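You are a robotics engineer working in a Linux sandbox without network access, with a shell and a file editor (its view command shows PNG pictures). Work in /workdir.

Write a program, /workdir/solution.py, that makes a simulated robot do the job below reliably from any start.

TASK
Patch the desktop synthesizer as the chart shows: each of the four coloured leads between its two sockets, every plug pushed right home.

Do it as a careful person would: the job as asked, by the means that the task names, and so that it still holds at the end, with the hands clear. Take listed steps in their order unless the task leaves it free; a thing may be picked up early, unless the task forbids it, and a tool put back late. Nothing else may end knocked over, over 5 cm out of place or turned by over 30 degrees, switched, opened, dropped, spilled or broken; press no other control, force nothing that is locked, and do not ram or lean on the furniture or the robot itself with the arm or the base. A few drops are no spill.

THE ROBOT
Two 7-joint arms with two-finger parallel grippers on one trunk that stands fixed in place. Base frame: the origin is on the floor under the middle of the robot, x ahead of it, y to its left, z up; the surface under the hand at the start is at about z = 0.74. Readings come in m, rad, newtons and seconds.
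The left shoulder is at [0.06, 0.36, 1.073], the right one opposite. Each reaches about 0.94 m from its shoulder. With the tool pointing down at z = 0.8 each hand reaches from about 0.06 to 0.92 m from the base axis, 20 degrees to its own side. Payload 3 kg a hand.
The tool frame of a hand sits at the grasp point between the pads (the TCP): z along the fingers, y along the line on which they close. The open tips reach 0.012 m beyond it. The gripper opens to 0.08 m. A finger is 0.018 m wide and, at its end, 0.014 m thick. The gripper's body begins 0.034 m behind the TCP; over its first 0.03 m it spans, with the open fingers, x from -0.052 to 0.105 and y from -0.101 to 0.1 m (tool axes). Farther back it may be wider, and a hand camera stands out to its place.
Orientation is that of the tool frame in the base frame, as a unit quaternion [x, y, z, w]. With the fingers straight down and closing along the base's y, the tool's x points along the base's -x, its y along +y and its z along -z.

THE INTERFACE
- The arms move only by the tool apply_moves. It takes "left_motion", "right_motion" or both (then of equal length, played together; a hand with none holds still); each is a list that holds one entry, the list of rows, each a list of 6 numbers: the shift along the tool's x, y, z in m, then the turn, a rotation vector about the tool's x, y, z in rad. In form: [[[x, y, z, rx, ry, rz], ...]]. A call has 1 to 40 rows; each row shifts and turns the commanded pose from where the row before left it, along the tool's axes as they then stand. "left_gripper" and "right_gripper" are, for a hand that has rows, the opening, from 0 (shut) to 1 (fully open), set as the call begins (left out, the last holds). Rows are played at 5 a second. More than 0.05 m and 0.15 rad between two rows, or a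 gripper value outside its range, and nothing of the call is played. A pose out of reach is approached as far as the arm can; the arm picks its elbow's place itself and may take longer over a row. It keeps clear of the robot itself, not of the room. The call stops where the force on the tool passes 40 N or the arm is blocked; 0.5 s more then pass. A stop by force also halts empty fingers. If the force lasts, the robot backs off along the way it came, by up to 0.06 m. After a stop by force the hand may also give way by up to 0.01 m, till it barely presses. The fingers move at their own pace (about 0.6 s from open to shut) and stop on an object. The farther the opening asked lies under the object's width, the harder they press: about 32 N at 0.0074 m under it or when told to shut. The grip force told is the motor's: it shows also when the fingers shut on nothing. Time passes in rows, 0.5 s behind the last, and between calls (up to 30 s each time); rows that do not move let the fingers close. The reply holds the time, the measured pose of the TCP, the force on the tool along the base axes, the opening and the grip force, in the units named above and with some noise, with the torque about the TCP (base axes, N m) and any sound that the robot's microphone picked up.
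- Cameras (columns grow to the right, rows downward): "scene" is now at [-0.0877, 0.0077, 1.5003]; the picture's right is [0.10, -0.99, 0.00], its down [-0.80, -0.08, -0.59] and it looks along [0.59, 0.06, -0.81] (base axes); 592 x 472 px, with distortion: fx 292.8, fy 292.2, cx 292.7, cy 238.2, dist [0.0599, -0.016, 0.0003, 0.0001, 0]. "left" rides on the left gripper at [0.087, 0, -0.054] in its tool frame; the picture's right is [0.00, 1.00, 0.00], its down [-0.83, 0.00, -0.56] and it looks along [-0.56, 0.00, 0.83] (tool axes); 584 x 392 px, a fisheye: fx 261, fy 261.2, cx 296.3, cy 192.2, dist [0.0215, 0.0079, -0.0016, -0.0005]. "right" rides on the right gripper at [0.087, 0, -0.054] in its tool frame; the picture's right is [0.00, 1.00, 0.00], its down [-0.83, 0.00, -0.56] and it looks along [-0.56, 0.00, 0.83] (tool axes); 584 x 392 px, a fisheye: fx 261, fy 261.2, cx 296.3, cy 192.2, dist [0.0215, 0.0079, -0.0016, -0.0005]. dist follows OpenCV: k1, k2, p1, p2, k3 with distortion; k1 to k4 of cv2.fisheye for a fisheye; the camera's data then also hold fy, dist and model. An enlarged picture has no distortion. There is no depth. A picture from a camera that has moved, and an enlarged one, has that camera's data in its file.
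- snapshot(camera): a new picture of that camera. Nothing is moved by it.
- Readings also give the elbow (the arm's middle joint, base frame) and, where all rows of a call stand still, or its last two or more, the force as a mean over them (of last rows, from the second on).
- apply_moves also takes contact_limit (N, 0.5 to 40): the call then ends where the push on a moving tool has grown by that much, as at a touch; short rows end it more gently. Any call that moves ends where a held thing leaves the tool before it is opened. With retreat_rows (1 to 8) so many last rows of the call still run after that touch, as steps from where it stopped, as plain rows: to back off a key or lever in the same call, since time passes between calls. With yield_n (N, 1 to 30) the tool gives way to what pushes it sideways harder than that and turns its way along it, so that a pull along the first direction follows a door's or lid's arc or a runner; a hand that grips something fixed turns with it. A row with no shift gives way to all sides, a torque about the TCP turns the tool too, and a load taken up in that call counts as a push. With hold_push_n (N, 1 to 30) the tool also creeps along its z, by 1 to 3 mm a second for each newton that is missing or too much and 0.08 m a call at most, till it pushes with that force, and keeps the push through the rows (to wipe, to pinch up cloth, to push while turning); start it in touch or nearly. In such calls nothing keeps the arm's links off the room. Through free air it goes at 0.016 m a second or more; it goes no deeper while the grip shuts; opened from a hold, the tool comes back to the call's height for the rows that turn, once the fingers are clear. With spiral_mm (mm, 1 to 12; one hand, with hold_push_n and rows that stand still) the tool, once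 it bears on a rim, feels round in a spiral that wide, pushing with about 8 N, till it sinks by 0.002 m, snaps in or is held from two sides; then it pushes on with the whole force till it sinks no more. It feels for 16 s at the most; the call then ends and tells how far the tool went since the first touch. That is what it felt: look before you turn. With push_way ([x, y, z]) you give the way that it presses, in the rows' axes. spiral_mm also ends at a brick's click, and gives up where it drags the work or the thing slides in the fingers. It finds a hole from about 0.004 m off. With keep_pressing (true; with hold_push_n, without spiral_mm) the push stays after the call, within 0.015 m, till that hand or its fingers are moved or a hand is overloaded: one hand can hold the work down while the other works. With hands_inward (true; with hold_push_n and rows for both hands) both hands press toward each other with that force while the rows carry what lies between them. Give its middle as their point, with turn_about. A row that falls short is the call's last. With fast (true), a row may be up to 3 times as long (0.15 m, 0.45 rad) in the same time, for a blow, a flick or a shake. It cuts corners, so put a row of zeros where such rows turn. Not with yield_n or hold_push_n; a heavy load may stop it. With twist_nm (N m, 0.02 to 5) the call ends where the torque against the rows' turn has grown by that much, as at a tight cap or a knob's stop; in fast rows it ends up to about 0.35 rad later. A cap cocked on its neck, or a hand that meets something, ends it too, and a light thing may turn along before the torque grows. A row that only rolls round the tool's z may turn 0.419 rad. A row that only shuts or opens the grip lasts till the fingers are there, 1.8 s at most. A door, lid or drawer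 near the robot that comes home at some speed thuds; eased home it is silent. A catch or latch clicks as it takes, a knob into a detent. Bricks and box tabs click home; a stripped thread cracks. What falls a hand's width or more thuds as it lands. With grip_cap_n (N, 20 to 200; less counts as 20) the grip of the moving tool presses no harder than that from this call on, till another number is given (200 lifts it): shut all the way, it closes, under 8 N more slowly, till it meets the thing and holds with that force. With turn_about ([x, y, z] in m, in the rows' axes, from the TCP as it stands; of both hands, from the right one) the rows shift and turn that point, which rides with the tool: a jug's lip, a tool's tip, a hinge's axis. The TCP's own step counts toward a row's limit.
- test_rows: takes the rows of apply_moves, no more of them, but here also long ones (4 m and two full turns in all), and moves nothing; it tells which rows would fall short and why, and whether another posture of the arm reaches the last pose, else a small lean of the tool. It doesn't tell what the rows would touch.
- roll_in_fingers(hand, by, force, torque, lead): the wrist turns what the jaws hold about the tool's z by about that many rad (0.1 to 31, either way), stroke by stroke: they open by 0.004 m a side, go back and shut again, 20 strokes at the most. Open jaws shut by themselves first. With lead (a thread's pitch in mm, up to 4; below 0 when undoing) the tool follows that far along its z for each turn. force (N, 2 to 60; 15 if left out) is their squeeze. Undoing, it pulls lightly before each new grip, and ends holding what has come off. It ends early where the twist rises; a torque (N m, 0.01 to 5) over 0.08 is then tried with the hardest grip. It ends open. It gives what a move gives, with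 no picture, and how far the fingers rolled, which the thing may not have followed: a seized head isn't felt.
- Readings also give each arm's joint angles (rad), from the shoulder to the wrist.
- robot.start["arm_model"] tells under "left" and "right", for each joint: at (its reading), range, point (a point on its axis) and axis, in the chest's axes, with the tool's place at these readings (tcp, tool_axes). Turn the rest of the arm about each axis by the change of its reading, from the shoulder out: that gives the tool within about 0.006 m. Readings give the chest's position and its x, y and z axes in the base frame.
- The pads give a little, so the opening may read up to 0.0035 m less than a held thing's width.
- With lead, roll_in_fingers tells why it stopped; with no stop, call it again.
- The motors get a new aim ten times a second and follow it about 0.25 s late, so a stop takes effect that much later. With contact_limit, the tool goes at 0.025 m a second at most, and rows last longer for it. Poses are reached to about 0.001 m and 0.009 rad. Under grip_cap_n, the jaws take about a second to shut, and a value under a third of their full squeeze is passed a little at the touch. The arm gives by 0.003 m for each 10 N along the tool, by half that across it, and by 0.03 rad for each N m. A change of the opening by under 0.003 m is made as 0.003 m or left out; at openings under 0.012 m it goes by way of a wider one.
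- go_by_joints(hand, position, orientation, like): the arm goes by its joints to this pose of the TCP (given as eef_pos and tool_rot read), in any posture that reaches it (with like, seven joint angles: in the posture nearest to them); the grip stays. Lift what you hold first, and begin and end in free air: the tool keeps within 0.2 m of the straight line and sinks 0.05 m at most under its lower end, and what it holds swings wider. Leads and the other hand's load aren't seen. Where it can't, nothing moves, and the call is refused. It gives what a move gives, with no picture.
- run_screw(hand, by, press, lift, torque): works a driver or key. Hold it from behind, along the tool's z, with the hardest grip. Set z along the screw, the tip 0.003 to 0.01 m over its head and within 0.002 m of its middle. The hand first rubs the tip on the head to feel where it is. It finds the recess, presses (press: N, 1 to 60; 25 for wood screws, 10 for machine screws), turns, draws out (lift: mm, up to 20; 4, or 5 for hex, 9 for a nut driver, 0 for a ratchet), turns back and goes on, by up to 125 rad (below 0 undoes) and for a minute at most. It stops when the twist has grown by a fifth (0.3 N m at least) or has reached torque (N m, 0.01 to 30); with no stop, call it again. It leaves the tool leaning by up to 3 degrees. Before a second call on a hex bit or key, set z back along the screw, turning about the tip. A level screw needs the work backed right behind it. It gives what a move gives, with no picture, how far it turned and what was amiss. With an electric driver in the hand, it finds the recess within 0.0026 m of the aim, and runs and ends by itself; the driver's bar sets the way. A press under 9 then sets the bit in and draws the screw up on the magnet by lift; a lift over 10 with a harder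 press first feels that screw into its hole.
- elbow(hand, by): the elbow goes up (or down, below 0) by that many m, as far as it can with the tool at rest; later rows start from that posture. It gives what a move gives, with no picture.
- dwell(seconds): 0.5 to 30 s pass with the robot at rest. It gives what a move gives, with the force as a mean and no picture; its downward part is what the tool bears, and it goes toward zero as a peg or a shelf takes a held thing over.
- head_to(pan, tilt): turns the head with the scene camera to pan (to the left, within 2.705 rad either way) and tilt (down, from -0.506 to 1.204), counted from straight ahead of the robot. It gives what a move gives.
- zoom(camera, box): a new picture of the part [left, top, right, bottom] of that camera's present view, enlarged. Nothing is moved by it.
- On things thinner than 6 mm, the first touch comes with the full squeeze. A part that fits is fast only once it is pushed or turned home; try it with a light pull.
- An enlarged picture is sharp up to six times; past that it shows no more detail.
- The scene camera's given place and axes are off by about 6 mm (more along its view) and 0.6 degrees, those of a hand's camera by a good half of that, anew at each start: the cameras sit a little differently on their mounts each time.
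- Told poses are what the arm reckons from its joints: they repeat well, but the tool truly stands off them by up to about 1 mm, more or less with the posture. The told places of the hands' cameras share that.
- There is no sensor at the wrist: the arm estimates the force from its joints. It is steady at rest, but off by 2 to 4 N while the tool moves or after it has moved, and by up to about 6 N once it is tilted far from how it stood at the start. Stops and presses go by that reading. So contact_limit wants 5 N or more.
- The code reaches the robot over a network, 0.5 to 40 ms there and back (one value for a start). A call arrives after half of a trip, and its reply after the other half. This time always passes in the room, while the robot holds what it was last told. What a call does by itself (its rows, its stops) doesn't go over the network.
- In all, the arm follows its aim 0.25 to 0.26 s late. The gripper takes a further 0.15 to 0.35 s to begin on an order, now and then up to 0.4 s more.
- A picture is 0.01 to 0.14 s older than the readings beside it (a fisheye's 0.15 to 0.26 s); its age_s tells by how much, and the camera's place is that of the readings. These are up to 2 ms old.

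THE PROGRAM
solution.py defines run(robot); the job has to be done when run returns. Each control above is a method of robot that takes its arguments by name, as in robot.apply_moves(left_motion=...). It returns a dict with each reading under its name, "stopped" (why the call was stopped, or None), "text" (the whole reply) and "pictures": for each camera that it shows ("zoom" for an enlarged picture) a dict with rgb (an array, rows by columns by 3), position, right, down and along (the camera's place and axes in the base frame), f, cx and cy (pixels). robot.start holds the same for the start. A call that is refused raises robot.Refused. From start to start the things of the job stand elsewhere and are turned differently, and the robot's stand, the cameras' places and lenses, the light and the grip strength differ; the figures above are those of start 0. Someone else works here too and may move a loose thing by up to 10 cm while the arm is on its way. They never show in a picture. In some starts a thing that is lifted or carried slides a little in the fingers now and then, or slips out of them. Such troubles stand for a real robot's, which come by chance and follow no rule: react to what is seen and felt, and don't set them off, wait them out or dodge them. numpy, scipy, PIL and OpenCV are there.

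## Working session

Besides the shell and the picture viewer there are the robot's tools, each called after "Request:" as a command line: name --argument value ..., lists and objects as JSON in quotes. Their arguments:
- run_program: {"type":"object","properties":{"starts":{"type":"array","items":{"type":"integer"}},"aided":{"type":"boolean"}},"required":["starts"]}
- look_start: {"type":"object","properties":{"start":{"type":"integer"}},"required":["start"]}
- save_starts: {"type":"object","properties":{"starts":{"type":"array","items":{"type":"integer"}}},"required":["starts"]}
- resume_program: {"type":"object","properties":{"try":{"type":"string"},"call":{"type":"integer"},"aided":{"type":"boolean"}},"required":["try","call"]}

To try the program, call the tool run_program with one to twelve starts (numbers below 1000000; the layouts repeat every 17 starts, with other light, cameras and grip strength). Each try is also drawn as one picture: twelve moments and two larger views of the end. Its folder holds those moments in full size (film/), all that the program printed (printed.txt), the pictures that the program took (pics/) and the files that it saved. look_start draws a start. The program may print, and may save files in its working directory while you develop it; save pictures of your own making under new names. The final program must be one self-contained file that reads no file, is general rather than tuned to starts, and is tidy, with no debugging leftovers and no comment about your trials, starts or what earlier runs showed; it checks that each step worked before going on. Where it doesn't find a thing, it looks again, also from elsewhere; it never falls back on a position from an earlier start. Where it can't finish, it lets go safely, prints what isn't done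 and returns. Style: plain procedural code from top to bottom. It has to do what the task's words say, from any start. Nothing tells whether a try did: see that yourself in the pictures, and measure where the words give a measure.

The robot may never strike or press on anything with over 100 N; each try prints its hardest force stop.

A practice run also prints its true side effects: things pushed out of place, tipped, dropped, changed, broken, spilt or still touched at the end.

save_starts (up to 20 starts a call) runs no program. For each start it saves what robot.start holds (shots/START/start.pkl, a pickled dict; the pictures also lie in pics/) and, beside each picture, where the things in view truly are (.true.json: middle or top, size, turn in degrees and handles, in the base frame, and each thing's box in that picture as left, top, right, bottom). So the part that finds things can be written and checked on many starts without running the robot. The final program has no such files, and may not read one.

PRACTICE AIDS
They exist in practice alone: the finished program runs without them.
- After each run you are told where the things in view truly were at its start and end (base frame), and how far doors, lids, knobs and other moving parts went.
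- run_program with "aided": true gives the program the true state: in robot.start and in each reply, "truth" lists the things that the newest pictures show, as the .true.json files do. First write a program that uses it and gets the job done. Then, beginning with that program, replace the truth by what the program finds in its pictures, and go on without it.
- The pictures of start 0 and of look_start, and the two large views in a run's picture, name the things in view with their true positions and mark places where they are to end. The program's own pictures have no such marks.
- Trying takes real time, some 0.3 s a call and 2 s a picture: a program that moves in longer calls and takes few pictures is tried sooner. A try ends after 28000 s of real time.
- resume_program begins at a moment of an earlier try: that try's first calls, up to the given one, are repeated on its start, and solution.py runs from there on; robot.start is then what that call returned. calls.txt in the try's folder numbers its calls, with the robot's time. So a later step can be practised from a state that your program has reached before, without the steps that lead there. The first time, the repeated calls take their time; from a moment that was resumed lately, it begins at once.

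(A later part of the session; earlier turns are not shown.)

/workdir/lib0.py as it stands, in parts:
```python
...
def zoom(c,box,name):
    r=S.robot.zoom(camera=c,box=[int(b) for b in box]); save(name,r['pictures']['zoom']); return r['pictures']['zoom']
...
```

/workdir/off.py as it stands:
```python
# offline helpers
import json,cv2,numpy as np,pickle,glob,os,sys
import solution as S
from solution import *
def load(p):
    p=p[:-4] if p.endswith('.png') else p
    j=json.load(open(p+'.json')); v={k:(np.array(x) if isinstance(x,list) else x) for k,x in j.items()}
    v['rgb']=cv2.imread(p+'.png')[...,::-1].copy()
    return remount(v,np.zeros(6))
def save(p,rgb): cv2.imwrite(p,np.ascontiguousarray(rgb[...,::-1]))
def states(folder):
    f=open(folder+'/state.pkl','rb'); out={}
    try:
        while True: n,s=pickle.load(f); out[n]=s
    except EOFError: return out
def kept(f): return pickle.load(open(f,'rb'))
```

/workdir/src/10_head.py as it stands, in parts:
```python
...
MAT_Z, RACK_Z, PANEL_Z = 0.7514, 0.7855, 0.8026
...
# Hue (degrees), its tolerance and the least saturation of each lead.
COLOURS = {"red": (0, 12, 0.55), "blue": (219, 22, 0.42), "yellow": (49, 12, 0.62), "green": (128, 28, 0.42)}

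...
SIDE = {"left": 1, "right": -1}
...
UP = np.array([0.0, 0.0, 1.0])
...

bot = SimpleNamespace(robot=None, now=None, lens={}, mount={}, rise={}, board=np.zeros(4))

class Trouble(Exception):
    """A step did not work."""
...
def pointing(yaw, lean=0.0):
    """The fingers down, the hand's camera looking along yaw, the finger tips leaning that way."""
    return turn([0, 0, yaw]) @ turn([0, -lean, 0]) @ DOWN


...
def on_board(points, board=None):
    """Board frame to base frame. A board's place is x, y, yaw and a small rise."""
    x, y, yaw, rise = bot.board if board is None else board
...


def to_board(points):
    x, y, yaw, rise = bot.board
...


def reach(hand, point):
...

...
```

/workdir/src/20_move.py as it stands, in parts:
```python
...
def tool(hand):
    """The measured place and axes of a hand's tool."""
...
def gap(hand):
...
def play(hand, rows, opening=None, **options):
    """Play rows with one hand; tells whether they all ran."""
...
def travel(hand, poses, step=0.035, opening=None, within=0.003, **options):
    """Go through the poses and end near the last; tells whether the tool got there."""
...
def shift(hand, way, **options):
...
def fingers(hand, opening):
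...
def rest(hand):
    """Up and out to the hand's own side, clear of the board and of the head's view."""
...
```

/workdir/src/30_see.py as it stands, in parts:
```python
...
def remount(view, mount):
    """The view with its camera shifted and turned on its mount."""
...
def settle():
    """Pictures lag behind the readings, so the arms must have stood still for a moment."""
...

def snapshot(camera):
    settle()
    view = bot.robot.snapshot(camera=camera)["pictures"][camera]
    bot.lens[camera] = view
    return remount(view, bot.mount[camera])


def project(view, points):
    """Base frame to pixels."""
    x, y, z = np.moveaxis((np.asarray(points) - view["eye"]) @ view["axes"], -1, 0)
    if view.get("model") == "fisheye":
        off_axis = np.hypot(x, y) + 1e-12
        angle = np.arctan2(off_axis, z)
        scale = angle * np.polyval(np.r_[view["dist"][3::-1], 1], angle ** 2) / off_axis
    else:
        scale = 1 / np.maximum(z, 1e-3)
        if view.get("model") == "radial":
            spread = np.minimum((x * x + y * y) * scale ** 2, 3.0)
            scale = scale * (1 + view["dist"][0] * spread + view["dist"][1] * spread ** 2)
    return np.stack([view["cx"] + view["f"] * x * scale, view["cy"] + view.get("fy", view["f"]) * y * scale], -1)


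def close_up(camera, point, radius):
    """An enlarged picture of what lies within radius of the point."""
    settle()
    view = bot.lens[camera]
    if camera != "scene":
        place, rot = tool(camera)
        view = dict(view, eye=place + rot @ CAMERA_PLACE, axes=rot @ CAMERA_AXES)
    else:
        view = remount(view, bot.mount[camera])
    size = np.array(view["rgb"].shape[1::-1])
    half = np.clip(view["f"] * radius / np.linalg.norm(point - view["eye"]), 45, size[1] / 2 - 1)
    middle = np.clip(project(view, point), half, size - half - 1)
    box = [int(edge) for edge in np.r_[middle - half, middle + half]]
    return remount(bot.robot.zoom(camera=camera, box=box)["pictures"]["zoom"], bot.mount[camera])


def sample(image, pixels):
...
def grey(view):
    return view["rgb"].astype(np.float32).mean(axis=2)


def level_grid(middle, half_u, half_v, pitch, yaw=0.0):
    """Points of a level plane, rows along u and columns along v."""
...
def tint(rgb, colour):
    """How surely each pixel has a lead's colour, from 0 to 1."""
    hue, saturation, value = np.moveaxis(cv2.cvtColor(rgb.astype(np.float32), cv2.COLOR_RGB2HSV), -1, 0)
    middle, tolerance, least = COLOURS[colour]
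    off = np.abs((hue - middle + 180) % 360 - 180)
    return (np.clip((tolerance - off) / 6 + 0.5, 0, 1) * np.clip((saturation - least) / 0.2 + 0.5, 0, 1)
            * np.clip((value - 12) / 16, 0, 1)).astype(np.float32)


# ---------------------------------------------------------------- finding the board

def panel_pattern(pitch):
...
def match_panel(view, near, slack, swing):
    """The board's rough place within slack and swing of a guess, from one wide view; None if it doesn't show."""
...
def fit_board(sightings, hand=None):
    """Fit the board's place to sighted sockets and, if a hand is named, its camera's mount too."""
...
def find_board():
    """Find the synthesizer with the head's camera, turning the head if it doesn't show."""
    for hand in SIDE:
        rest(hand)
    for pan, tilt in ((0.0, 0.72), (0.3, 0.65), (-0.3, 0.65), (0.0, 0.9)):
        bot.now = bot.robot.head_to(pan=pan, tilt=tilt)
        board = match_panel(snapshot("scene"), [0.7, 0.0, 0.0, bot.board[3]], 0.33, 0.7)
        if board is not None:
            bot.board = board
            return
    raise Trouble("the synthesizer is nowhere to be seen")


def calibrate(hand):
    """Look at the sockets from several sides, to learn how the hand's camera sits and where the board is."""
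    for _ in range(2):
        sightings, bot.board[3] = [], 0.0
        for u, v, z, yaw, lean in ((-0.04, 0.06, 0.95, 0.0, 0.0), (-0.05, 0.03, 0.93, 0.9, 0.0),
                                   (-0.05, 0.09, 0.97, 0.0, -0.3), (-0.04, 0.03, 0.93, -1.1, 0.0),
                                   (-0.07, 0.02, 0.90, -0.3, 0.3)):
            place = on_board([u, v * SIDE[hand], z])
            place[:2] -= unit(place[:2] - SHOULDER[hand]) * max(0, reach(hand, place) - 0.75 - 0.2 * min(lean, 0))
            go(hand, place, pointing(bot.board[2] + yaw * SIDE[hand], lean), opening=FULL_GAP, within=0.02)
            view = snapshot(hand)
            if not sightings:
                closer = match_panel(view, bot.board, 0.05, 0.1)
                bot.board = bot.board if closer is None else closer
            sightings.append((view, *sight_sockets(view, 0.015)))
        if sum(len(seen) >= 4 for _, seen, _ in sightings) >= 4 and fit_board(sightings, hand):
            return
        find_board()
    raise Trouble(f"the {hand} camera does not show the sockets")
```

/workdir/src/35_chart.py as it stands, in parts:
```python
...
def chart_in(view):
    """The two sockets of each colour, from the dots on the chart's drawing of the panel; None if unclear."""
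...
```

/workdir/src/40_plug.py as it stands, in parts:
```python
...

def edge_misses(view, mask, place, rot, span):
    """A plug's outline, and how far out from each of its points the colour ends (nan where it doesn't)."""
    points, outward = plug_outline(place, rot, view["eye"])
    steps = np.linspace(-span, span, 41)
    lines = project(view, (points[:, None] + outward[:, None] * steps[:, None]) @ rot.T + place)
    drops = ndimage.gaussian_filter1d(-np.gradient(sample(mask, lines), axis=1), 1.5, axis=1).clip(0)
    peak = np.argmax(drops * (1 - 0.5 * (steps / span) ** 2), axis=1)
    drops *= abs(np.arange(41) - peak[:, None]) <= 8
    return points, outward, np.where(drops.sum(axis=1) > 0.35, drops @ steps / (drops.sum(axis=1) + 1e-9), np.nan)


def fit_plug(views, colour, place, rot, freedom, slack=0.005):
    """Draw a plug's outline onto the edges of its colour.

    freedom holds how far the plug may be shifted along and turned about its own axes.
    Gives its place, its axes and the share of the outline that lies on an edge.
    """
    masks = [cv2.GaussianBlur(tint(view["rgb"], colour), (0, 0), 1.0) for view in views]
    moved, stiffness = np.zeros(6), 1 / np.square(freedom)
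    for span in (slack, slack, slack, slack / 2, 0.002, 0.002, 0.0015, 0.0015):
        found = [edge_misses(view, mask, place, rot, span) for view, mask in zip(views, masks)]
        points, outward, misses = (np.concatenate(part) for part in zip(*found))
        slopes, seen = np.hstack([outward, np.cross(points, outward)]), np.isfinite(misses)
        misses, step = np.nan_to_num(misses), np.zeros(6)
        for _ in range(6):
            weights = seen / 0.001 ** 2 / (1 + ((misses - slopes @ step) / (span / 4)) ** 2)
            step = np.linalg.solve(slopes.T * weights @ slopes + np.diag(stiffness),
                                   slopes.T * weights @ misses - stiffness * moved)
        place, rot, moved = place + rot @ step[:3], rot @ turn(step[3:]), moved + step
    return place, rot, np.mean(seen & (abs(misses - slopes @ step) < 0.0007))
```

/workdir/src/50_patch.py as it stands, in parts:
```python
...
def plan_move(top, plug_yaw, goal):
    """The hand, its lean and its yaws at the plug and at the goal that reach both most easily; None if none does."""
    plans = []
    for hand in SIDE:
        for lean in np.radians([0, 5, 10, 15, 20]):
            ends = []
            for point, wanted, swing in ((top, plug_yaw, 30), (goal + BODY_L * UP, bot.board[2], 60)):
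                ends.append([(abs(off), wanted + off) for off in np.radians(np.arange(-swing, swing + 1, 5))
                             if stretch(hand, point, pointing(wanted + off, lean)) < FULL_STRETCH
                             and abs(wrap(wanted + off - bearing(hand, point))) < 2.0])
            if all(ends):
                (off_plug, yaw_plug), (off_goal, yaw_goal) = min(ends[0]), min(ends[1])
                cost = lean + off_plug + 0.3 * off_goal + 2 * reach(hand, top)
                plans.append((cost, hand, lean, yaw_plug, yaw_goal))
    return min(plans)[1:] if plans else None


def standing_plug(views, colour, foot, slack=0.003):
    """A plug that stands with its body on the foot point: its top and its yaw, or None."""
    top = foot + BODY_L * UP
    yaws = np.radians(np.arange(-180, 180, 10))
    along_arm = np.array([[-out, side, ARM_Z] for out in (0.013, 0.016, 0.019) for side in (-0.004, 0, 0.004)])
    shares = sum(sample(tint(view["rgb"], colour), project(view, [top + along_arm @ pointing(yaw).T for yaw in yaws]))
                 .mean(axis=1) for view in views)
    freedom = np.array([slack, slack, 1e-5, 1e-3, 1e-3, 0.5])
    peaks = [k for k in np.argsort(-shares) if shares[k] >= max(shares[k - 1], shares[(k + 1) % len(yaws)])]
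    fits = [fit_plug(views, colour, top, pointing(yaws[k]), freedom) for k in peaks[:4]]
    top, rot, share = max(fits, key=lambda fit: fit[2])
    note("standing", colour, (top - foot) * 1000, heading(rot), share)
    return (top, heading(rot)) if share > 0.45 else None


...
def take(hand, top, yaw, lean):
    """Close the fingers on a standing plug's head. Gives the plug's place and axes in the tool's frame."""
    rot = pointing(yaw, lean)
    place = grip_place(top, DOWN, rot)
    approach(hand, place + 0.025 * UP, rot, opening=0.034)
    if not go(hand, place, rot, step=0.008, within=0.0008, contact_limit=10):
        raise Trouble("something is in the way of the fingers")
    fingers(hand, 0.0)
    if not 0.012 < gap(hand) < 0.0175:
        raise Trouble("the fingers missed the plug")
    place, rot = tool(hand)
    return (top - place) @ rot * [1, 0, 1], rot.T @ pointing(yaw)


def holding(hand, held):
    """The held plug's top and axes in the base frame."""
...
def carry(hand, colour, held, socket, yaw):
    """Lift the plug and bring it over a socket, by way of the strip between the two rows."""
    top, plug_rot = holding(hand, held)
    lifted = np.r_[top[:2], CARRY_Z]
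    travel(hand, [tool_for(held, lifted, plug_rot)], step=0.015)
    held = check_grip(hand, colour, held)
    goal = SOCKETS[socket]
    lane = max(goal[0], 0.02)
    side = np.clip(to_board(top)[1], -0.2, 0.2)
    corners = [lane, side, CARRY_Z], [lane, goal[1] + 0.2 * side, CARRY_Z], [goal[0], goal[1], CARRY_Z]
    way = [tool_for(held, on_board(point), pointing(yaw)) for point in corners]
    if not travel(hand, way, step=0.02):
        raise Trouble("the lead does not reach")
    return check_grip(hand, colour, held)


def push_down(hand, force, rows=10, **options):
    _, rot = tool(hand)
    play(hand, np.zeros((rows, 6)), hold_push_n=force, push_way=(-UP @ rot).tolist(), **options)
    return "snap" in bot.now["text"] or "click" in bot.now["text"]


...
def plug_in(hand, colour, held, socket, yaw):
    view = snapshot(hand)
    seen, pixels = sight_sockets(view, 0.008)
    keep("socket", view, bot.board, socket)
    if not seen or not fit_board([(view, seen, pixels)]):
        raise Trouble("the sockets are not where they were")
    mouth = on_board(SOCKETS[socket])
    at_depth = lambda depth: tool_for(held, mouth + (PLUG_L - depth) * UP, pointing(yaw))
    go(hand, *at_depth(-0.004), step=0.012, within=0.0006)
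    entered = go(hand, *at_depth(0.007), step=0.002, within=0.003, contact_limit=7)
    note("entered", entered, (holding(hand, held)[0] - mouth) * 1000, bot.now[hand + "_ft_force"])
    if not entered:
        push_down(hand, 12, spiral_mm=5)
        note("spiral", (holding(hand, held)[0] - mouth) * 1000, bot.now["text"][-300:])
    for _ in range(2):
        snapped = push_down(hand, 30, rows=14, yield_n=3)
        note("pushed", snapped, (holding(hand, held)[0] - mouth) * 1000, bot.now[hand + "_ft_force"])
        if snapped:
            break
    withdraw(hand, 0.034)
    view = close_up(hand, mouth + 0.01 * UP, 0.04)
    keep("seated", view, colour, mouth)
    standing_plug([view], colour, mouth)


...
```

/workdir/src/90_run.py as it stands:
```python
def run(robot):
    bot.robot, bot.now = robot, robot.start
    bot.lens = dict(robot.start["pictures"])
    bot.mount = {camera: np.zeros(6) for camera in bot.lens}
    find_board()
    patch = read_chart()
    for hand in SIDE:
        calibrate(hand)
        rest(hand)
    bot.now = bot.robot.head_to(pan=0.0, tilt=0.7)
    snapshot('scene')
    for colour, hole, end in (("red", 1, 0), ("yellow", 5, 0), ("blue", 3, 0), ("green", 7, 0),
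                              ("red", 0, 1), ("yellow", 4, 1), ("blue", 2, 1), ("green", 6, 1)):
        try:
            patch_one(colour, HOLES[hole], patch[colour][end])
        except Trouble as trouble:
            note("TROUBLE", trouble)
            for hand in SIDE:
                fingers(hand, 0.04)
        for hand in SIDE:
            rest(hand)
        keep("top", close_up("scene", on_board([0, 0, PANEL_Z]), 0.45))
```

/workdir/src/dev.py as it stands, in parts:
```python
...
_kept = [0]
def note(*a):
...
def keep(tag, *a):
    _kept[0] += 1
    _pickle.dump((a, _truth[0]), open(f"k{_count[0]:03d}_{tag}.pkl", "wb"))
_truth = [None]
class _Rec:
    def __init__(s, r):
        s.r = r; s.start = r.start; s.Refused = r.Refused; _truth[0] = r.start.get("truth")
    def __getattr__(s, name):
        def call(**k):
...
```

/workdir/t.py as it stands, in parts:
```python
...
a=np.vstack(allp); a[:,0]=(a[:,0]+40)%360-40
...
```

View /workdir/m.png

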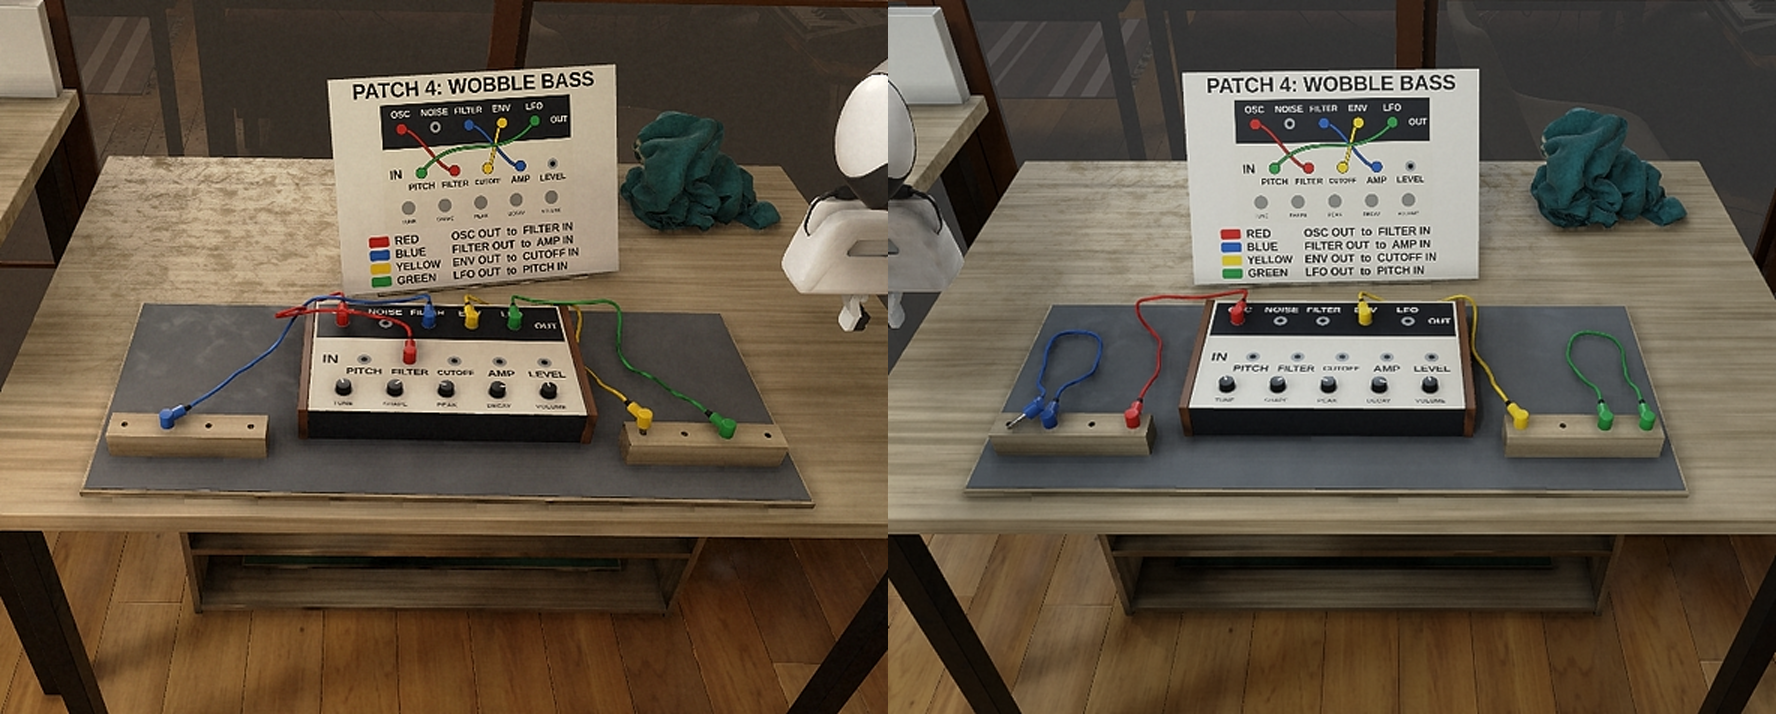

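```bash
cd /workdir; sed -i '/matplotlib/d; /^plt\./d' t.py; cat >> t.py <<'E'
H,xe,ye=np.histogram2d(a[:,0],a[:,1],[300,100],[[-40,260],[0,1]])
L=np.log10(H.T+1)[::-1]; im=cv2.applyColorMap((L/L.max()*255).astype(np.uint8),cv2.COLORMAP_TURBO); im=cv2.resize(im,None,fx=4,fy=5,interpolation=0)
for h in range(-40,260,10): cv2.line(im,((h+40)*4,0),((h+40)*4,500),(90,90,90)); cv2.putText(im,str(h),((h+40)*4+1,12),0,0.35,(255,255,255))
for s in range(1,10): cv2.line(im,(0,500-50*s),(1200,500-50*s),(90,90,90)); cv2.putText(im,str(s/10),(0,498-50*s),0,0.35,(255,255,255))
cv2.imwrite('m.png',im)
E
python3 t.py
```

```text
(no output)
```

View /workdir/m.png

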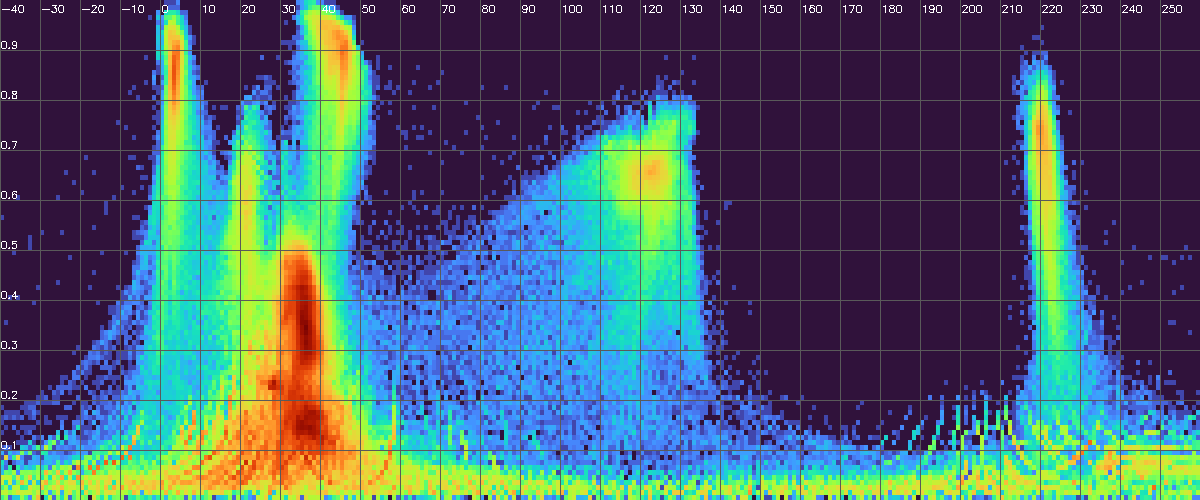

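```bash
cd /workdir; python3 - <<'E'
s=open('/workdir/src/10_head.py').read()
s=s.replace('''{"red": (0, 12, 0.55), "blue": (219, 22, 0.42), "yellow": (49, 12, 0.62), "green": (128, 28, 0.42)}''','''{"red": (1, 10, 0.4), "blue": (221, 16, 0.3), "yellow": (45, 13, 0.62), "green": (118, 30, 0.3)}
PANEL_COLOUR = np.array([1.05, 1.0, 0.91])''')
s=s.replace("mount={}, rise={}","mount={}, gains={}, rise={}")
open('/workdir/src/10_head.py','w').write(s)
s=open('/workdir/src/30_see.py').read()
a=s.index('def snapshot'); b=s.index('def project')
s=s[:a]+'''def developed(camera, picture):
    """A picture with the camera's true place and true colours, and with the hand that it shows."""
    rgb = (picture["rgb"] * bot.gains[camera]).astype(np.float32)
    hand = None if camera == "scene" else (*tool(camera), gap(camera))
    return remount(dict(picture, rgb=rgb, hand=hand, masks={}), bot.mount[camera])


def snapshot(camera):
    settle()
    bot.lens[camera] = bot.robot.snapshot(camera=camera)["pictures"][camera]
    return developed(camera, bot.lens[camera])


'''+s[b:]
s=s.replace('''remount(bot.robot.zoom(camera=camera, box=box)["pictures"]["zoom"], bot.mount[camera])''','''developed(camera, bot.robot.zoom(camera=camera, box=box)["pictures"]["zoom"])''')
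s=s.replace('''    return view["rgb"].astype(np.float32).mean(axis=2)''','''    return view["rgb"].mean(axis=2)''').replace("cv2.cvtColor(rgb.astype(np.float32), cv2.COLOR_RGB2HSV)","cv2.cvtColor(rgb, cv2.COLOR_RGB2HSV)")
s=s.replace('''# ---------------------------------------------------------------- finding the board
''','''def mask(view, colour):
    if colour not in view["masks"]:
        view["masks"][colour] = tint(cv2.GaussianBlur(view["rgb"], (0, 0), 0.7), colour)
    return view["masks"][colour]


def balance_white(camera, view, board):
    """Take the camera's colour cast out, by the bare part of the panel."""
    bare = on_board(level_grid([-0.025, 0, PANEL_Z], 0.02, 0.12, 0.004), board)
    colour = np.median(sample(view["rgb"], project(view, bare)), axis=(0, 1))
    bot.gains[camera] = bot.gains[camera] * PANEL_COLOUR * colour[1] / colour


# ---------------------------------------------------------------- finding the board
''')
s=s.replace('''        board = match_panel(snapshot("scene"), [0.7, 0.0, 0.0, bot.board[3]], 0.33, 0.7)
        if board is not None:
            bot.board = board
''','''        view = snapshot("scene")
        board = match_panel(view, [0.7, 0.0, 0.0, bot.board[3]], 0.33, 0.7)
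        if board is not None:
            bot.board = board
            balance_white("scene", view, board)
''')
s=s.replace('''fit_board(sightings, hand):
            return
''','''fit_board(sightings, hand):
            balance_white(hand, sightings[2][0], bot.board)
            return
''')
s=s.replace("def balance_white(camera, view, board):","def balance_white(camera, view):").replace("0.004), board)","0.004))").replace('balance_white("scene", view, board)','balance_white("scene", view)').replace("sightings[2][0], bot.board)","sightings[2][0])")
open('/workdir/src/30_see.py','w').write(s)
s=open('/workdir/src/40_plug.py').read()
s=s.replace('''    masks = [cv2.GaussianBlur(tint(view["rgb"], colour), (0, 0), 1.0) for view in views]
''','').replace("edge_misses(view, mask, place, rot, span) for view, mask in zip(views, masks)","edge_misses(view, colour, place, rot, span) for view in views").replace("def edge_misses(view, mask,","def edge_misses(view, colour,").replace("sample(mask, lines)","sample(mask(view, colour), lines)")
open('/workdir/src/40_plug.py','w').write(s)
s=open('/workdir/src/50_patch.py').read()
s=s.replace('tint(view["rgb"], colour)','mask(view, colour)')
s=s.replace('''    _, rot = tool(hand)
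    slack = 0.0006 * max(bot.now[hand + "_ft_force"][2] - 7, 0)
    play(hand, np.outer([slack, 0, 0, 0, 0, 0.012, 0.016, 0.016], np.r_[UP @ rot, 0, 0, 0]), opening)
''','''    if bot.now[hand + "_ft_force"][2] > 10:
        push_down(hand, 5, rows=4)
    _, rot = tool(hand)
    play(hand, np.outer([0.002, 0, 0, 0, 0.012, 0.016, 0.016], np.r_[UP @ rot, 0, 0, 0]), opening)
''')
s=s.replace('''    if not entered:
        push_down(hand, 12, spiral_mm=5)
        note("spiral", (holding(hand, held)[0] - mouth) * 1000, bot.now["text"][-300:])
''','''    if not entered:
        shift(hand, 0.01 * UP)
        raise Trouble("the pin missed")
''')
s=s.replace('''    fingers(hand, 0.0)
    if not 0.012''','''    fingers(hand, 0.0)
    keep("closed", close_up(hand, top - 0.025 * UP, 0.04), top, pointing(yaw))
    if not 0.012''')
s=s.replace('''    if not travel(hand, way, step=0.02):
        raise Trouble("the lead does not reach")''','''    if not travel(hand, way, step=0.025):
        raise Trouble(f"the lead does not reach {bot.now['stopped']}")''')
s=s.replace("+ 2 * reach(hand, top)","+ 2 * reach(hand, top) + 0.3 * (SIDE[hand] * to_board(top)[1] < 0)")
open('/workdir/src/50_patch.py','w').write(s)
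s=open('/workdir/src/90_run.py').read()
s=s.replace('''    find_board()
''','''    bot.gains = {camera: np.ones(3) for camera in bot.lens}
    find_board()
''')
s=s.replace('''            note("TROUBLE", trouble)
            for hand in SIDE:
                fingers(hand, 0.04)
        for hand in SIDE:
            rest(hand)
        keep("top", close_up("scene", on_board([0, 0, PANEL_Z]), 0.45))
''','''            note("TROUBLE", trouble, [to_board(tool(h)[0]) for h in SIDE if tool(h)[0][2] < 1])
            for hand in SIDE:
                fingers(hand, 0.04)
                rest(hand)
            keep("top", close_up("scene", on_board([0, 0, PANEL_Z]), 0.45))
            note("lies", [(to_board(t["centre"]), t["tilt"]) for t in _truth[0] if t["name"] == colour + " angled plug"])
    for hand in SIDE:
        rest(hand)
    keep("top", close_up("scene", on_board([0, 0, PANEL_Z]), 0.45))
''')
open('/workdir/src/90_run.py','w').write(s)
s=open('/workdir/src/dev.py').read()
s=s.replace('''    _kept[0] += 1
''','''    _kept[0] += 1
    def small(x):
        if isinstance(x, dict) and "rgb" in x: return dict(x, rgb=x["rgb"].clip(0, 255).round().astype(np.uint8), masks={})
        if isinstance(x, list): return [small(y) for y in x]
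        return x
    a = tuple(small(x) for x in a)
''')
open('/workdir/src/dev.py','w').write(s)
s=open('/workdir/off.py').read()
s=s.replace("    return remount(v,np.zeros(6))","    v['rgb']=v['rgb'].astype(np.float32); v['masks']={}; v['hand']=None\n    return remount(v,np.zeros(6))")
s=s.replace("def kept(f): return pickle.load(open(f,'rb'))","""def kept(f):
    a,t=pickle.load(open(f,'rb'))
    def big(x):
        if isinstance(x,dict) and 'rgb' in x: return dict(x,rgb=x['rgb'].astype(np.float32),masks={},hand=x.get('hand'))
        return [big(y) for y in x] if isinstance(x,list) else x
    return [big(x) for x in a],t""")
open('/workdir/off.py','w').write(s)
E
./build.sh; cat > t.py <<'E'
from off import *
ok=0;fs=sorted(glob.glob('runs/01[3458]_*/pics/0[01]*zoom.png'))
print([ (chart_in(load(f))==dict(red=[0,6],blue=[2,8],yellow=[3,7],green=[4,5]))*1 for f in fs])
st=pickle.load(open('shots/0/start.pkl','rb')); print([j['range'] for j in st['arm_model']['left']['joints']] if 'joints' in st['arm_model']['left'] else st['arm_model']['left'])
E
python3 t.py; df -h /workdir | tail -1
```

```text
[1, 0, 0, 1, 1, 0, 1, 1, 1, 0, 1, 1, 1, 1, 1, 1, 1, 1, 0, 1, 1, 1, 1, 1, 1, 1, 1, 1, 1, 1]
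{'at': [0.08412, -0.37455, 0.10489, 2.6049, 0.04869, 0.91019, 0.15167], 'range': [[-2.86234, 2.86234], [-1.72788, 1.72788], [-2.86234, 2.86234], [0.10472, 3.03687], [-2.86234, 2.86234], [-0.57596, 3.12414], [-3.64774, 2.07694]], 'point': [[0.06, 0.36, 0.0], [0.06, 0.36, 0.0], [-0.0552, 0.3697, 0.2941], [0.0202, 0.3547, 0.3241], [0.3692, 0.2971, 0.1535], [0.3692, 0.2971, 0.1535], [0.4562, 0.2838, 0.0464]], 'axis': [[0.0, 0.0, -1.0], [0.0841, 0.9965, 0.0], [0.3645, -0.0308, -0.9307], [0.1807, 0.9828, 0.0383], [-0.7803, 0.1196, 0.6138], [0.1514, 0.9885, -0.0002], [0.0003, 0.0001, 1.0]], 'slides': [False, False, False, False, False, False, False], 'tcp': [0.4562, 0.2838, -0.0536], 'tool_axes': [[-1.0, 0.0003, 0.0003], [0.0003, 1.0, -0.0001], [-0.0003, -0.0001, -1.0]]}
/dev/vda        252G  2.2G   80G   3% /
```

Request:
run_program --starts '[5,6,7,9,10,11,12,13,15,16]' --aided true

```text
start 5: the program ran to its end; ended at 340 s after 250 calls; force stops 1, the hardest at 40 N; side effects: none; picture: runs/019_start5/film.png
truly, at the start (base frame, m): red angled lead middle [0.746, 0.26, 0.766]; red angled plug middle [0.635, 0.287, 0.779], turned -91.0 degrees; red angled plug middle [0.634, 0.239, 0.779], turned -91.0 degrees; blue angled lead middle [0.747, 0.357, 0.766]; blue angled plug middle [0.637, 0.382, 0.779], turned -91.0 degrees; blue angled plug middle [0.636, 0.335, 0.779], turned -91.0 degrees; yellow angled lead middle [0.738, -0.238, 0.766]; yellow angled plug middle [0.627, -0.211, 0.779], turned -91.0 degrees; yellow angled plug middle [0.626, -0.259, 0.779], turned -91.0 degrees; green angled lead middle [0.736, -0.333, 0.766]; green angled plug middle [0.625, -0.307, 0.779], turned -91.0 degrees; green angled plug middle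 [0.625, -0.355, 0.779], turned -91.0 degrees; desktop synthesizer middle [0.729, 0.012, 0.782], turned -91.0 degrees; patching board middle [0.719, 0.012, 0.762], turned -91.0 degrees
truly, at the end (base frame, m): red angled lead middle [0.801, 0.129, 0.829]; red angled plug middle [0.801, 0.135, 0.797], turned -90.0 degrees; red angled plug middle [0.729, 0.053, 0.797], turned -91.0 degrees; blue angled lead middle [0.801, 0.055, 0.822]; blue angled plug middle [0.799, 0.025, 0.797], turned -89.0 degrees; blue angled plug middle [0.727, -0.057, 0.797], turned -90.0 degrees; yellow angled lead middle [0.821, -0.079, 0.821]; yellow angled plug middle [0.728, -0.002, 0.797], turned -90.0 degrees; yellow angled plug middle [0.798, -0.029, 0.797], turned -85.0 degrees; green angled lead middle [0.812, -0.034, 0.818]; green angled plug middle [0.73, 0.111, 0.797], turned -75.0 degrees; green angled plug middle [0.797, -0.084, 0.797], turned -87.0 degrees

start 6: the program ran to its end; ended at 342 s after 252 calls; force stops 0; side effects: none; picture: runs/019_start6/film.png
truly, at the start (base frame, m): red angled lead middle [0.737, 0.183, 0.766]; red angled plug middle [0.625, 0.207, 0.779], turned -90.0 degrees; red angled plug middle [0.626, 0.159, 0.779], turned -90.0 degrees; blue angled lead middle [0.736, 0.279, 0.766]; blue angled plug middle [0.625, 0.303, 0.779], turned -90.0 degrees; blue angled plug middle [0.625, 0.255, 0.779], turned -90.0 degrees; yellow angled lead middle [0.738, -0.315, 0.766]; yellow angled plug middle [0.627, -0.291, 0.779], turned -90.0 degrees; yellow angled plug middle [0.627, -0.339, 0.779], turned -90.0 degrees; green angled lead middle [0.738, -0.411, 0.766]; green angled plug middle [0.627, -0.387, 0.779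], turned -90.0 degrees; green angled plug middle [0.627, -0.435, 0.779], turned -90.0 degrees; desktop synthesizer middle [0.725, -0.066, 0.782], turned -90.0 degrees; patching board middle [0.715, -0.066, 0.762], turned -90.0 degrees
truly, at the end (base frame, m): red angled lead middle [0.813, 0.012, 0.819]; red angled plug middle [0.729, -0.048, 0.808], turned -109.0 degrees; red angled plug middle [0.724, -0.027, 0.803], turned -98.0 degrees; blue angled lead middle [0.82, -0.028, 0.825]; blue angled plug middle [0.794, -0.053, 0.797], turned -93.0 degrees; blue angled plug middle [0.724, -0.136, 0.797], turned -94.0 degrees; yellow angled lead middle [0.818, -0.158, 0.821]; yellow angled plug middle [0.724, -0.079, 0.807], turned -85.0 degrees; yellow angled plug middle [0.794, -0.107, 0.797], turned -90.0 degrees; green angled lead middle [0.808, -0.122, 0.816]; green angled plug middle [0.724, 0.029, 0.797], turned -93.0 degrees; green angled plug middle [0.795, -0.162, 0.797], turned -90.0 degrees

start 7: the program ran to its end; ended at 339 s after 255 calls; force stops 0; side effects: none; picture: runs/019_start7/film.png
truly, at the start (base frame, m): red angled lead middle [0.746, 0.286, 0.766]; red angled plug middle [0.636, 0.312, 0.779], turned -91.0 degrees; red angled plug middle [0.635, 0.264, 0.779], turned -91.0 degrees; blue angled lead middle [0.748, 0.382, 0.766]; blue angled plug middle [0.638, 0.408, 0.779], turned -91.0 degrees; blue angled plug middle [0.637, 0.36, 0.779], turned -91.0 degrees; yellow angled lead middle [0.737, -0.212, 0.766]; yellow angled plug middle [0.626, -0.186, 0.779], turned -91.0 degrees; yellow angled plug middle [0.625, -0.234, 0.779], turned -91.0 degrees; green angled lead middle [0.735, -0.308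, 0.766]; green angled plug middle [0.625, -0.282, 0.779], turned -91.0 degrees; green angled plug middle [0.624, -0.33, 0.779], turned -91.0 degrees; desktop synthesizer middle [0.729, 0.037, 0.782], turned -91.0 degrees; patching board middle [0.719, 0.037, 0.762], turned -91.0 degrees
truly, at the end (base frame, m): red angled lead middle [0.795, 0.177, 0.824]; red angled plug middle [0.801, 0.162, 0.797], turned -81.0 degrees; red angled plug middle [0.729, 0.079, 0.797], turned -89.0 degrees; blue angled lead middle [0.834, 0.08, 0.793]; blue angled plug middle [0.799, 0.052, 0.797], turned -80.0 degrees; blue angled plug middle [0.742, 0.002, 0.814], turned -81.0 degrees; yellow angled lead middle [0.819, -0.05, 0.821]; yellow angled plug middle [0.728, 0.023, 0.797], turned -90.0 degrees; yellow angled plug middle [0.797, -0.002, 0.797], turned -74.0 degrees; green angled lead middle [0.812, -0.017, 0.816]; green angled plug middle [0.73, 0.133, 0.797], turned -89.0 degrees; green angled plug middle [0.797, -0.06, 0.797], turned -90.0 degrees

start 9: the program ran to its end; ended at 342 s after 248 calls; force stops 0; side effects: none; picture: runs/019_start9/film.png
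truly, at the start (base frame, m): red angled lead middle [0.729, 0.326, 0.766]; red angled plug middle [0.618, 0.35, 0.779], turned -90.0 degrees; red angled plug middle [0.618, 0.302, 0.779], turned -90.0 degrees; blue angled lead middle [0.728, 0.423, 0.766]; blue angled plug middle [0.617, 0.446, 0.779], turned -90.0 degrees; blue angled plug middle [0.617, 0.398, 0.779], turned -90.0 degrees; yellow angled lead middle [0.732, -0.172, 0.766]; yellow angled plug middle [0.621, -0.148, 0.779], turned -90.0 degrees; yellow angled plug middle [0.621, -0.196, 0.779], turned -90.0 degrees; green angled lead middle [0.732, -0.268, 0.766]; green angled plug middle [0.621, -0.244, 0.779], turned -90.0 degrees; green angled plug middle [0.621, -0.292, 0.779], turned -90.0 degrees; desktop synthesizer middle [0.718, 0.077, 0.782], turned -90.0 degrees; patching board middle [0.708, 0.077, 0.762], turned -90.0 degrees
truly, at the end (base frame, m): red angled lead middle [0.786, 0.191, 0.826]; red angled plug middle [0.787, 0.201, 0.797], turned -93.0 degrees; red angled plug middle [0.717, 0.117, 0.797], turned -95.0 degrees; blue angled lead middle [0.786, 0.121, 0.822]; blue angled plug middle [0.787, 0.093, 0.797], turned -83.0 degrees; blue angled plug middle [0.718, 0.007, 0.797], turned -96.0 degrees; yellow angled lead middle [0.808, -0.012, 0.821]; yellow angled plug middle [0.717, 0.064, 0.797], turned -87.0 degrees; yellow angled plug middle [0.787, 0.038, 0.797], turned -85.0 degrees; green angled lead middle [0.798, 0.03, 0.819]; green angled plug middle [0.716, 0.176, 0.797], turned -74.0 degrees; green angled plug middle [0.788, -0.019, 0.797], turned -94.0 degrees

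start 10: the program ran to its end; ended at 342 s after 250 calls; force stops 1, the hardest at 40 N; side effects: none; picture: runs/019_start10/film.png
truly, at the start (base frame, m): red angled lead middle [0.743, 0.288, 0.766]; red angled plug middle [0.632, 0.313, 0.779], turned -90.0 degrees; red angled plug middle [0.632, 0.265, 0.779], turned -90.0 degrees; blue angled lead middle [0.743, 0.385, 0.766]; blue angled plug middle [0.632, 0.409, 0.779], turned -90.0 degrees; blue angled plug middle [0.632, 0.361, 0.779], turned -90.0 degrees; yellow angled lead middle [0.742, -0.21, 0.766]; yellow angled plug middle [0.631, -0.185, 0.779], turned -90.0 degrees; yellow angled plug middle [0.631, -0.233, 0.779], turned -90.0 degrees; green angled lead middle [0.742, -0.306, 0.766]; green angled plug middle [0.631, -0.281, 0.779], turned -90.0 degrees; green angled plug middle [0.631, -0.329, 0.779], turned -90.0 degrees; desktop synthesizer middle [0.73, 0.04, 0.782], turned -90.0 degrees; patching board middle [0.72, 0.04, 0.762], turned -90.0 degrees
truly, at the end (base frame, m): red angled lead middle [0.805, 0.159, 0.829]; red angled plug middle [0.8, 0.164, 0.797], turned -91.0 degrees; red angled plug middle [0.729, 0.08, 0.797], turned -95.0 degrees; blue angled lead middle [0.794, 0.092, 0.822]; blue angled plug middle [0.799, 0.055, 0.797], turned -83.0 degrees; blue angled plug middle [0.729, -0.037, 0.811], turned 93.0 degrees; yellow angled lead middle [0.79, -0.027, 0.812]; yellow angled plug middle [0.729, 0.027, 0.803], turned -83.0 degrees; yellow angled plug middle [0.689, -0.009, 0.81], turned -7.0 degrees; green angled lead middle [0.808, -0.011, 0.817]; green angled plug middle [0.73, 0.136, 0.797], turned -89.0 degrees; green angled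 plug middle [0.799, -0.056, 0.797], turned -87.0 degrees

start 11: the program ran to its end; ended at 346 s after 246 calls; force stops 1, the hardest at 40 N; side effects: none; picture: runs/019_start11/film.png
truly, at the start (base frame, m): red angled lead middle [0.739, 0.146, 0.766]; red angled plug middle [0.628, 0.17, 0.779], turned -90.0 degrees; red angled plug middle [0.628, 0.122, 0.779], turned -90.0 degrees; blue angled lead middle [0.739, 0.243, 0.766]; blue angled plug middle [0.628, 0.266, 0.779], turned -90.0 degrees; blue angled plug middle [0.628, 0.218, 0.779], turned -90.0 degrees; yellow angled lead middle [0.74, -0.352, 0.766]; yellow angled plug middle [0.629, -0.328, 0.779], turned -90.0 degrees; yellow angled plug middle [0.629, -0.376, 0.779], turned -90.0 degrees; green angled lead middle [0.74, -0.448, 0.766]; green angled plug middle [0.629, -0.424, 0.779], turned -90.0 degrees; green angled plug middle [0.629, -0.472, 0.779], turned -90.0 degrees; desktop synthesizer middle [0.727, -0.103, 0.782], turned -90.0 degrees; patching board middle [0.717, -0.103, 0.762], turned -90.0 degrees
truly, at the end (base frame, m): red angled lead middle [0.808, 0.021, 0.841]; red angled plug middle [0.796, 0.02, 0.797], turned -95.0 degrees; red angled plug middle [0.726, -0.061, 0.81], turned -85.0 degrees; blue angled lead middle [0.787, -0.042, 0.821]; blue angled plug middle [0.74, -0.044, 0.809], turned -124.0 degrees; blue angled plug middle [0.727, -0.172, 0.797], turned -93.0 degrees; yellow angled lead middle [0.823, -0.195, 0.818]; yellow angled plug middle [0.727, -0.117, 0.797], turned -94.0 degrees; yellow angled plug middle [0.797, -0.143, 0.797], turned -86.0 degrees; green angled lead middle [0.814, -0.153, 0.814]; green angled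 plug middle [0.726, -0.007, 0.798], turned -91.0 degrees; green angled plug middle [0.797, -0.197, 0.797], turned -82.0 degrees

start 12: the program ran to its end; ended at 341 s after 254 calls; force stops 0; side effects: none; picture: runs/019_start12/film.png
truly, at the start (base frame, m): red angled lead middle [0.746, 0.237, 0.766]; red angled plug middle [0.636, 0.263, 0.779], turned -91.0 degrees; red angled plug middle [0.635, 0.215, 0.779], turned -91.0 degrees; blue angled lead middle [0.748, 0.334, 0.766]; blue angled plug middle [0.637, 0.359, 0.779], turned -91.0 degrees; blue angled plug middle [0.636, 0.311, 0.779], turned -91.0 degrees; yellow angled lead middle [0.739, -0.261, 0.766]; yellow angled plug middle [0.629, -0.235, 0.779], turned -91.0 degrees; yellow angled plug middle [0.628, -0.283, 0.779], turned -91.0 degrees; green angled lead middle [0.738, -0.357, 0.766]; green angled plug middle [0.627, -0.331, 0.779], turned -91.0 degrees; green angled plug middle [0.627, -0.379, 0.779], turned -91.0 degrees; desktop synthesizer middle [0.73, -0.011, 0.782], turned -91.0 degrees; patching board middle [0.72, -0.011, 0.762], turned -91.0 degrees
truly, at the end (base frame, m): red angled lead middle [0.781, 0.1, 0.823]; red angled plug middle [0.802, 0.111, 0.797], turned -93.0 degrees; red angled plug middle [0.708, 0.004, 0.81], turned -151.0 degrees; blue angled lead middle [0.789, 0.034, 0.815]; blue angled plug middle [0.8, 0.002, 0.797], turned -89.0 degrees; blue angled plug middle [0.729, -0.08, 0.797], turned -91.0 degrees; yellow angled lead middle [0.824, -0.107, 0.818]; yellow angled plug middle [0.73, -0.026, 0.797], turned -92.0 degrees; yellow angled plug middle [0.799, -0.054, 0.797], turned -94.0 degrees; green angled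 lead middle [0.816, -0.067, 0.813]; green angled plug middle [0.731, 0.083, 0.797], turned -97.0 degrees; green angled plug middle [0.799, -0.107, 0.797], turned -87.0 degrees

start 13: the program ran to its end; ended at 353 s after 257 calls; force stops 0; side effects: none; picture: runs/019_start13/film.png
truly, at the start (base frame, m): red angled lead middle [0.742, 0.339, 0.766]; red angled plug middle [0.631, 0.363, 0.779], turned -90.0 degrees; red angled plug middle [0.631, 0.315, 0.779], turned -90.0 degrees; blue angled lead middle [0.742, 0.435, 0.766]; blue angled plug middle [0.631, 0.459, 0.779], turned -90.0 degrees; blue angled plug middle [0.631, 0.411, 0.779], turned -90.0 degrees; yellow angled lead middle [0.742, -0.159, 0.766]; yellow angled plug middle [0.631, -0.135, 0.779], turned -90.0 degrees; yellow angled plug middle [0.631, -0.183, 0.779], turned -90.0 degrees; green angled lead middle [0.742, -0.255, 0.766]; green angled plug middle [0.631, -0.231, 0.779], turned -90.0 degrees; green angled plug middle [0.631, -0.279, 0.779], turned -90.0 degrees; desktop synthesizer middle [0.73, 0.09, 0.782], turned -90.0 degrees; patching board middle [0.72, 0.09, 0.762], turned -90.0 degrees
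truly, at the end (base frame, m): red angled lead middle [0.8, 0.211, 0.831]; red angled plug middle [0.799, 0.216, 0.797], turned -83.0 degrees; red angled plug middle [0.73, 0.131, 0.797], turned -90.0 degrees; blue angled lead middle [0.8, 0.139, 0.823]; blue angled plug middle [0.799, 0.106, 0.797], turned -81.0 degrees; blue angled plug middle [0.729, 0.023, 0.807], turned -81.0 degrees; yellow angled lead middle [0.827, 0.04, 0.807]; yellow angled plug middle [0.729, 0.077, 0.802], turned -84.0 degrees; yellow angled plug middle [0.719, 0.024, 0.808], turned -35.0 degrees; green angled lead middle [0.834, 0.075, 0.812]; green angled plug middle [0.729, 0.191, 0.797], turned -67.0 degrees; green angled plug middle [0.799, -0.003, 0.797], turned -77.0 degrees

start 15: the program ran to its end; ended at 344 s after 251 calls; force stops 1, the hardest at 40 N; side effects: none; picture: runs/019_start15/film.png
truly, at the start (base frame, m): red angled lead middle [0.742, 0.289, 0.766]; red angled plug middle [0.631, 0.313, 0.779], turned -90.0 degrees; red angled plug middle [0.631, 0.265, 0.779], turned -90.0 degrees; blue angled lead middle [0.742, 0.385, 0.766]; blue angled plug middle [0.631, 0.409, 0.779], turned -90.0 degrees; blue angled plug middle [0.631, 0.361, 0.779], turned -90.0 degrees; yellow angled lead middle [0.742, -0.209, 0.766]; yellow angled plug middle [0.631, -0.185, 0.779], turned -90.0 degrees; yellow angled plug middle [0.631, -0.233, 0.779], turned -90.0 degrees; green angled lead middle [0.742, -0.305, 0.766]; green angled plug middle [0.631, -0.281, 0.779], turned -90.0 degrees; green angled plug middle [0.631, -0.329, 0.779], turned -90.0 degrees; desktop synthesizer middle [0.73, 0.04, 0.782], turned -90.0 degrees; patching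 board middle [0.72, 0.04, 0.762], turned -90.0 degrees
truly, at the end (base frame, m): red angled lead middle [0.798, 0.156, 0.827]; red angled plug middle [0.8, 0.164, 0.797], turned -88.0 degrees; red angled plug middle [0.729, 0.08, 0.797], turned -94.0 degrees; blue angled lead middle [0.798, 0.085, 0.822]; blue angled plug middle [0.799, 0.056, 0.797], turned -81.0 degrees; blue angled plug middle [0.729, -0.029, 0.797], turned -93.0 degrees; yellow angled lead middle [0.824, -0.059, 0.819]; yellow angled plug middle [0.729, 0.025, 0.797], turned -96.0 degrees; yellow angled plug middle [0.799, -0.002, 0.797], turned -98.0 degrees; green angled lead middle [0.812, -0.004, 0.816]; green angled plug middle [0.729, 0.14, 0.797], turned -72.0 degrees; green angled plug middle [0.8, -0.056, 0.797], turned -89.0 degrees

start 16: the program ran to its end; ended at 339 s after 256 calls; force stops 0; side effects: none; picture: runs/019_start16/film.png
truly, at the start (base frame, m): red angled lead middle [0.738, 0.271, 0.766]; red angled plug middle [0.627, 0.294, 0.779], turned -89.0 degrees; red angled plug middle [0.627, 0.246, 0.779], turned -89.0 degrees; blue angled lead middle [0.737, 0.367, 0.766]; blue angled plug middle [0.626, 0.39, 0.779], turned -89.0 degrees; blue angled plug middle [0.626, 0.342, 0.779], turned -89.0 degrees; yellow angled lead middle [0.743, -0.227, 0.766]; yellow angled plug middle [0.631, -0.204, 0.779], turned -89.0 degrees; yellow angled plug middle [0.632, -0.252, 0.779], turned -89.0 degrees; green angled lead middle [0.744, -0.323, 0.766]; green angled plug middle [0.632, -0.3, 0.779], turned -89.0 degrees; green angled plug middle [0.633, -0.348, 0.779], turned -89.0 degrees; desktop synthesizer middle [0.728, 0.022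, 0.782], turned -89.0 degrees; patching board middle [0.718, 0.022, 0.762], turned -89.0 degrees
truly, at the end (base frame, m): red angled lead middle [0.786, 0.164, 0.814]; red angled plug middle [0.796, 0.147, 0.797], turned -86.0 degrees; red angled plug middle [0.727, 0.062, 0.797], turned -91.0 degrees; blue angled lead middle [0.831, 0.05, 0.796]; blue angled plug middle [0.797, 0.037, 0.797], turned -86.0 degrees; blue angled plug middle [0.728, -0.047, 0.797], turned -91.0 degrees; yellow angled lead middle [0.824, -0.073, 0.816]; yellow angled plug middle [0.727, 0.008, 0.797], turned -88.0 degrees; yellow angled plug middle [0.798, -0.018, 0.797], turned -88.0 degrees; green angled lead middle [0.808, -0.024, 0.82]; green angled plug middle [0.726, 0.118, 0.797], turned -86.0 degrees; green angled plug middle [0.798, -0.073, 0.797], turned -88.0 degrees
```

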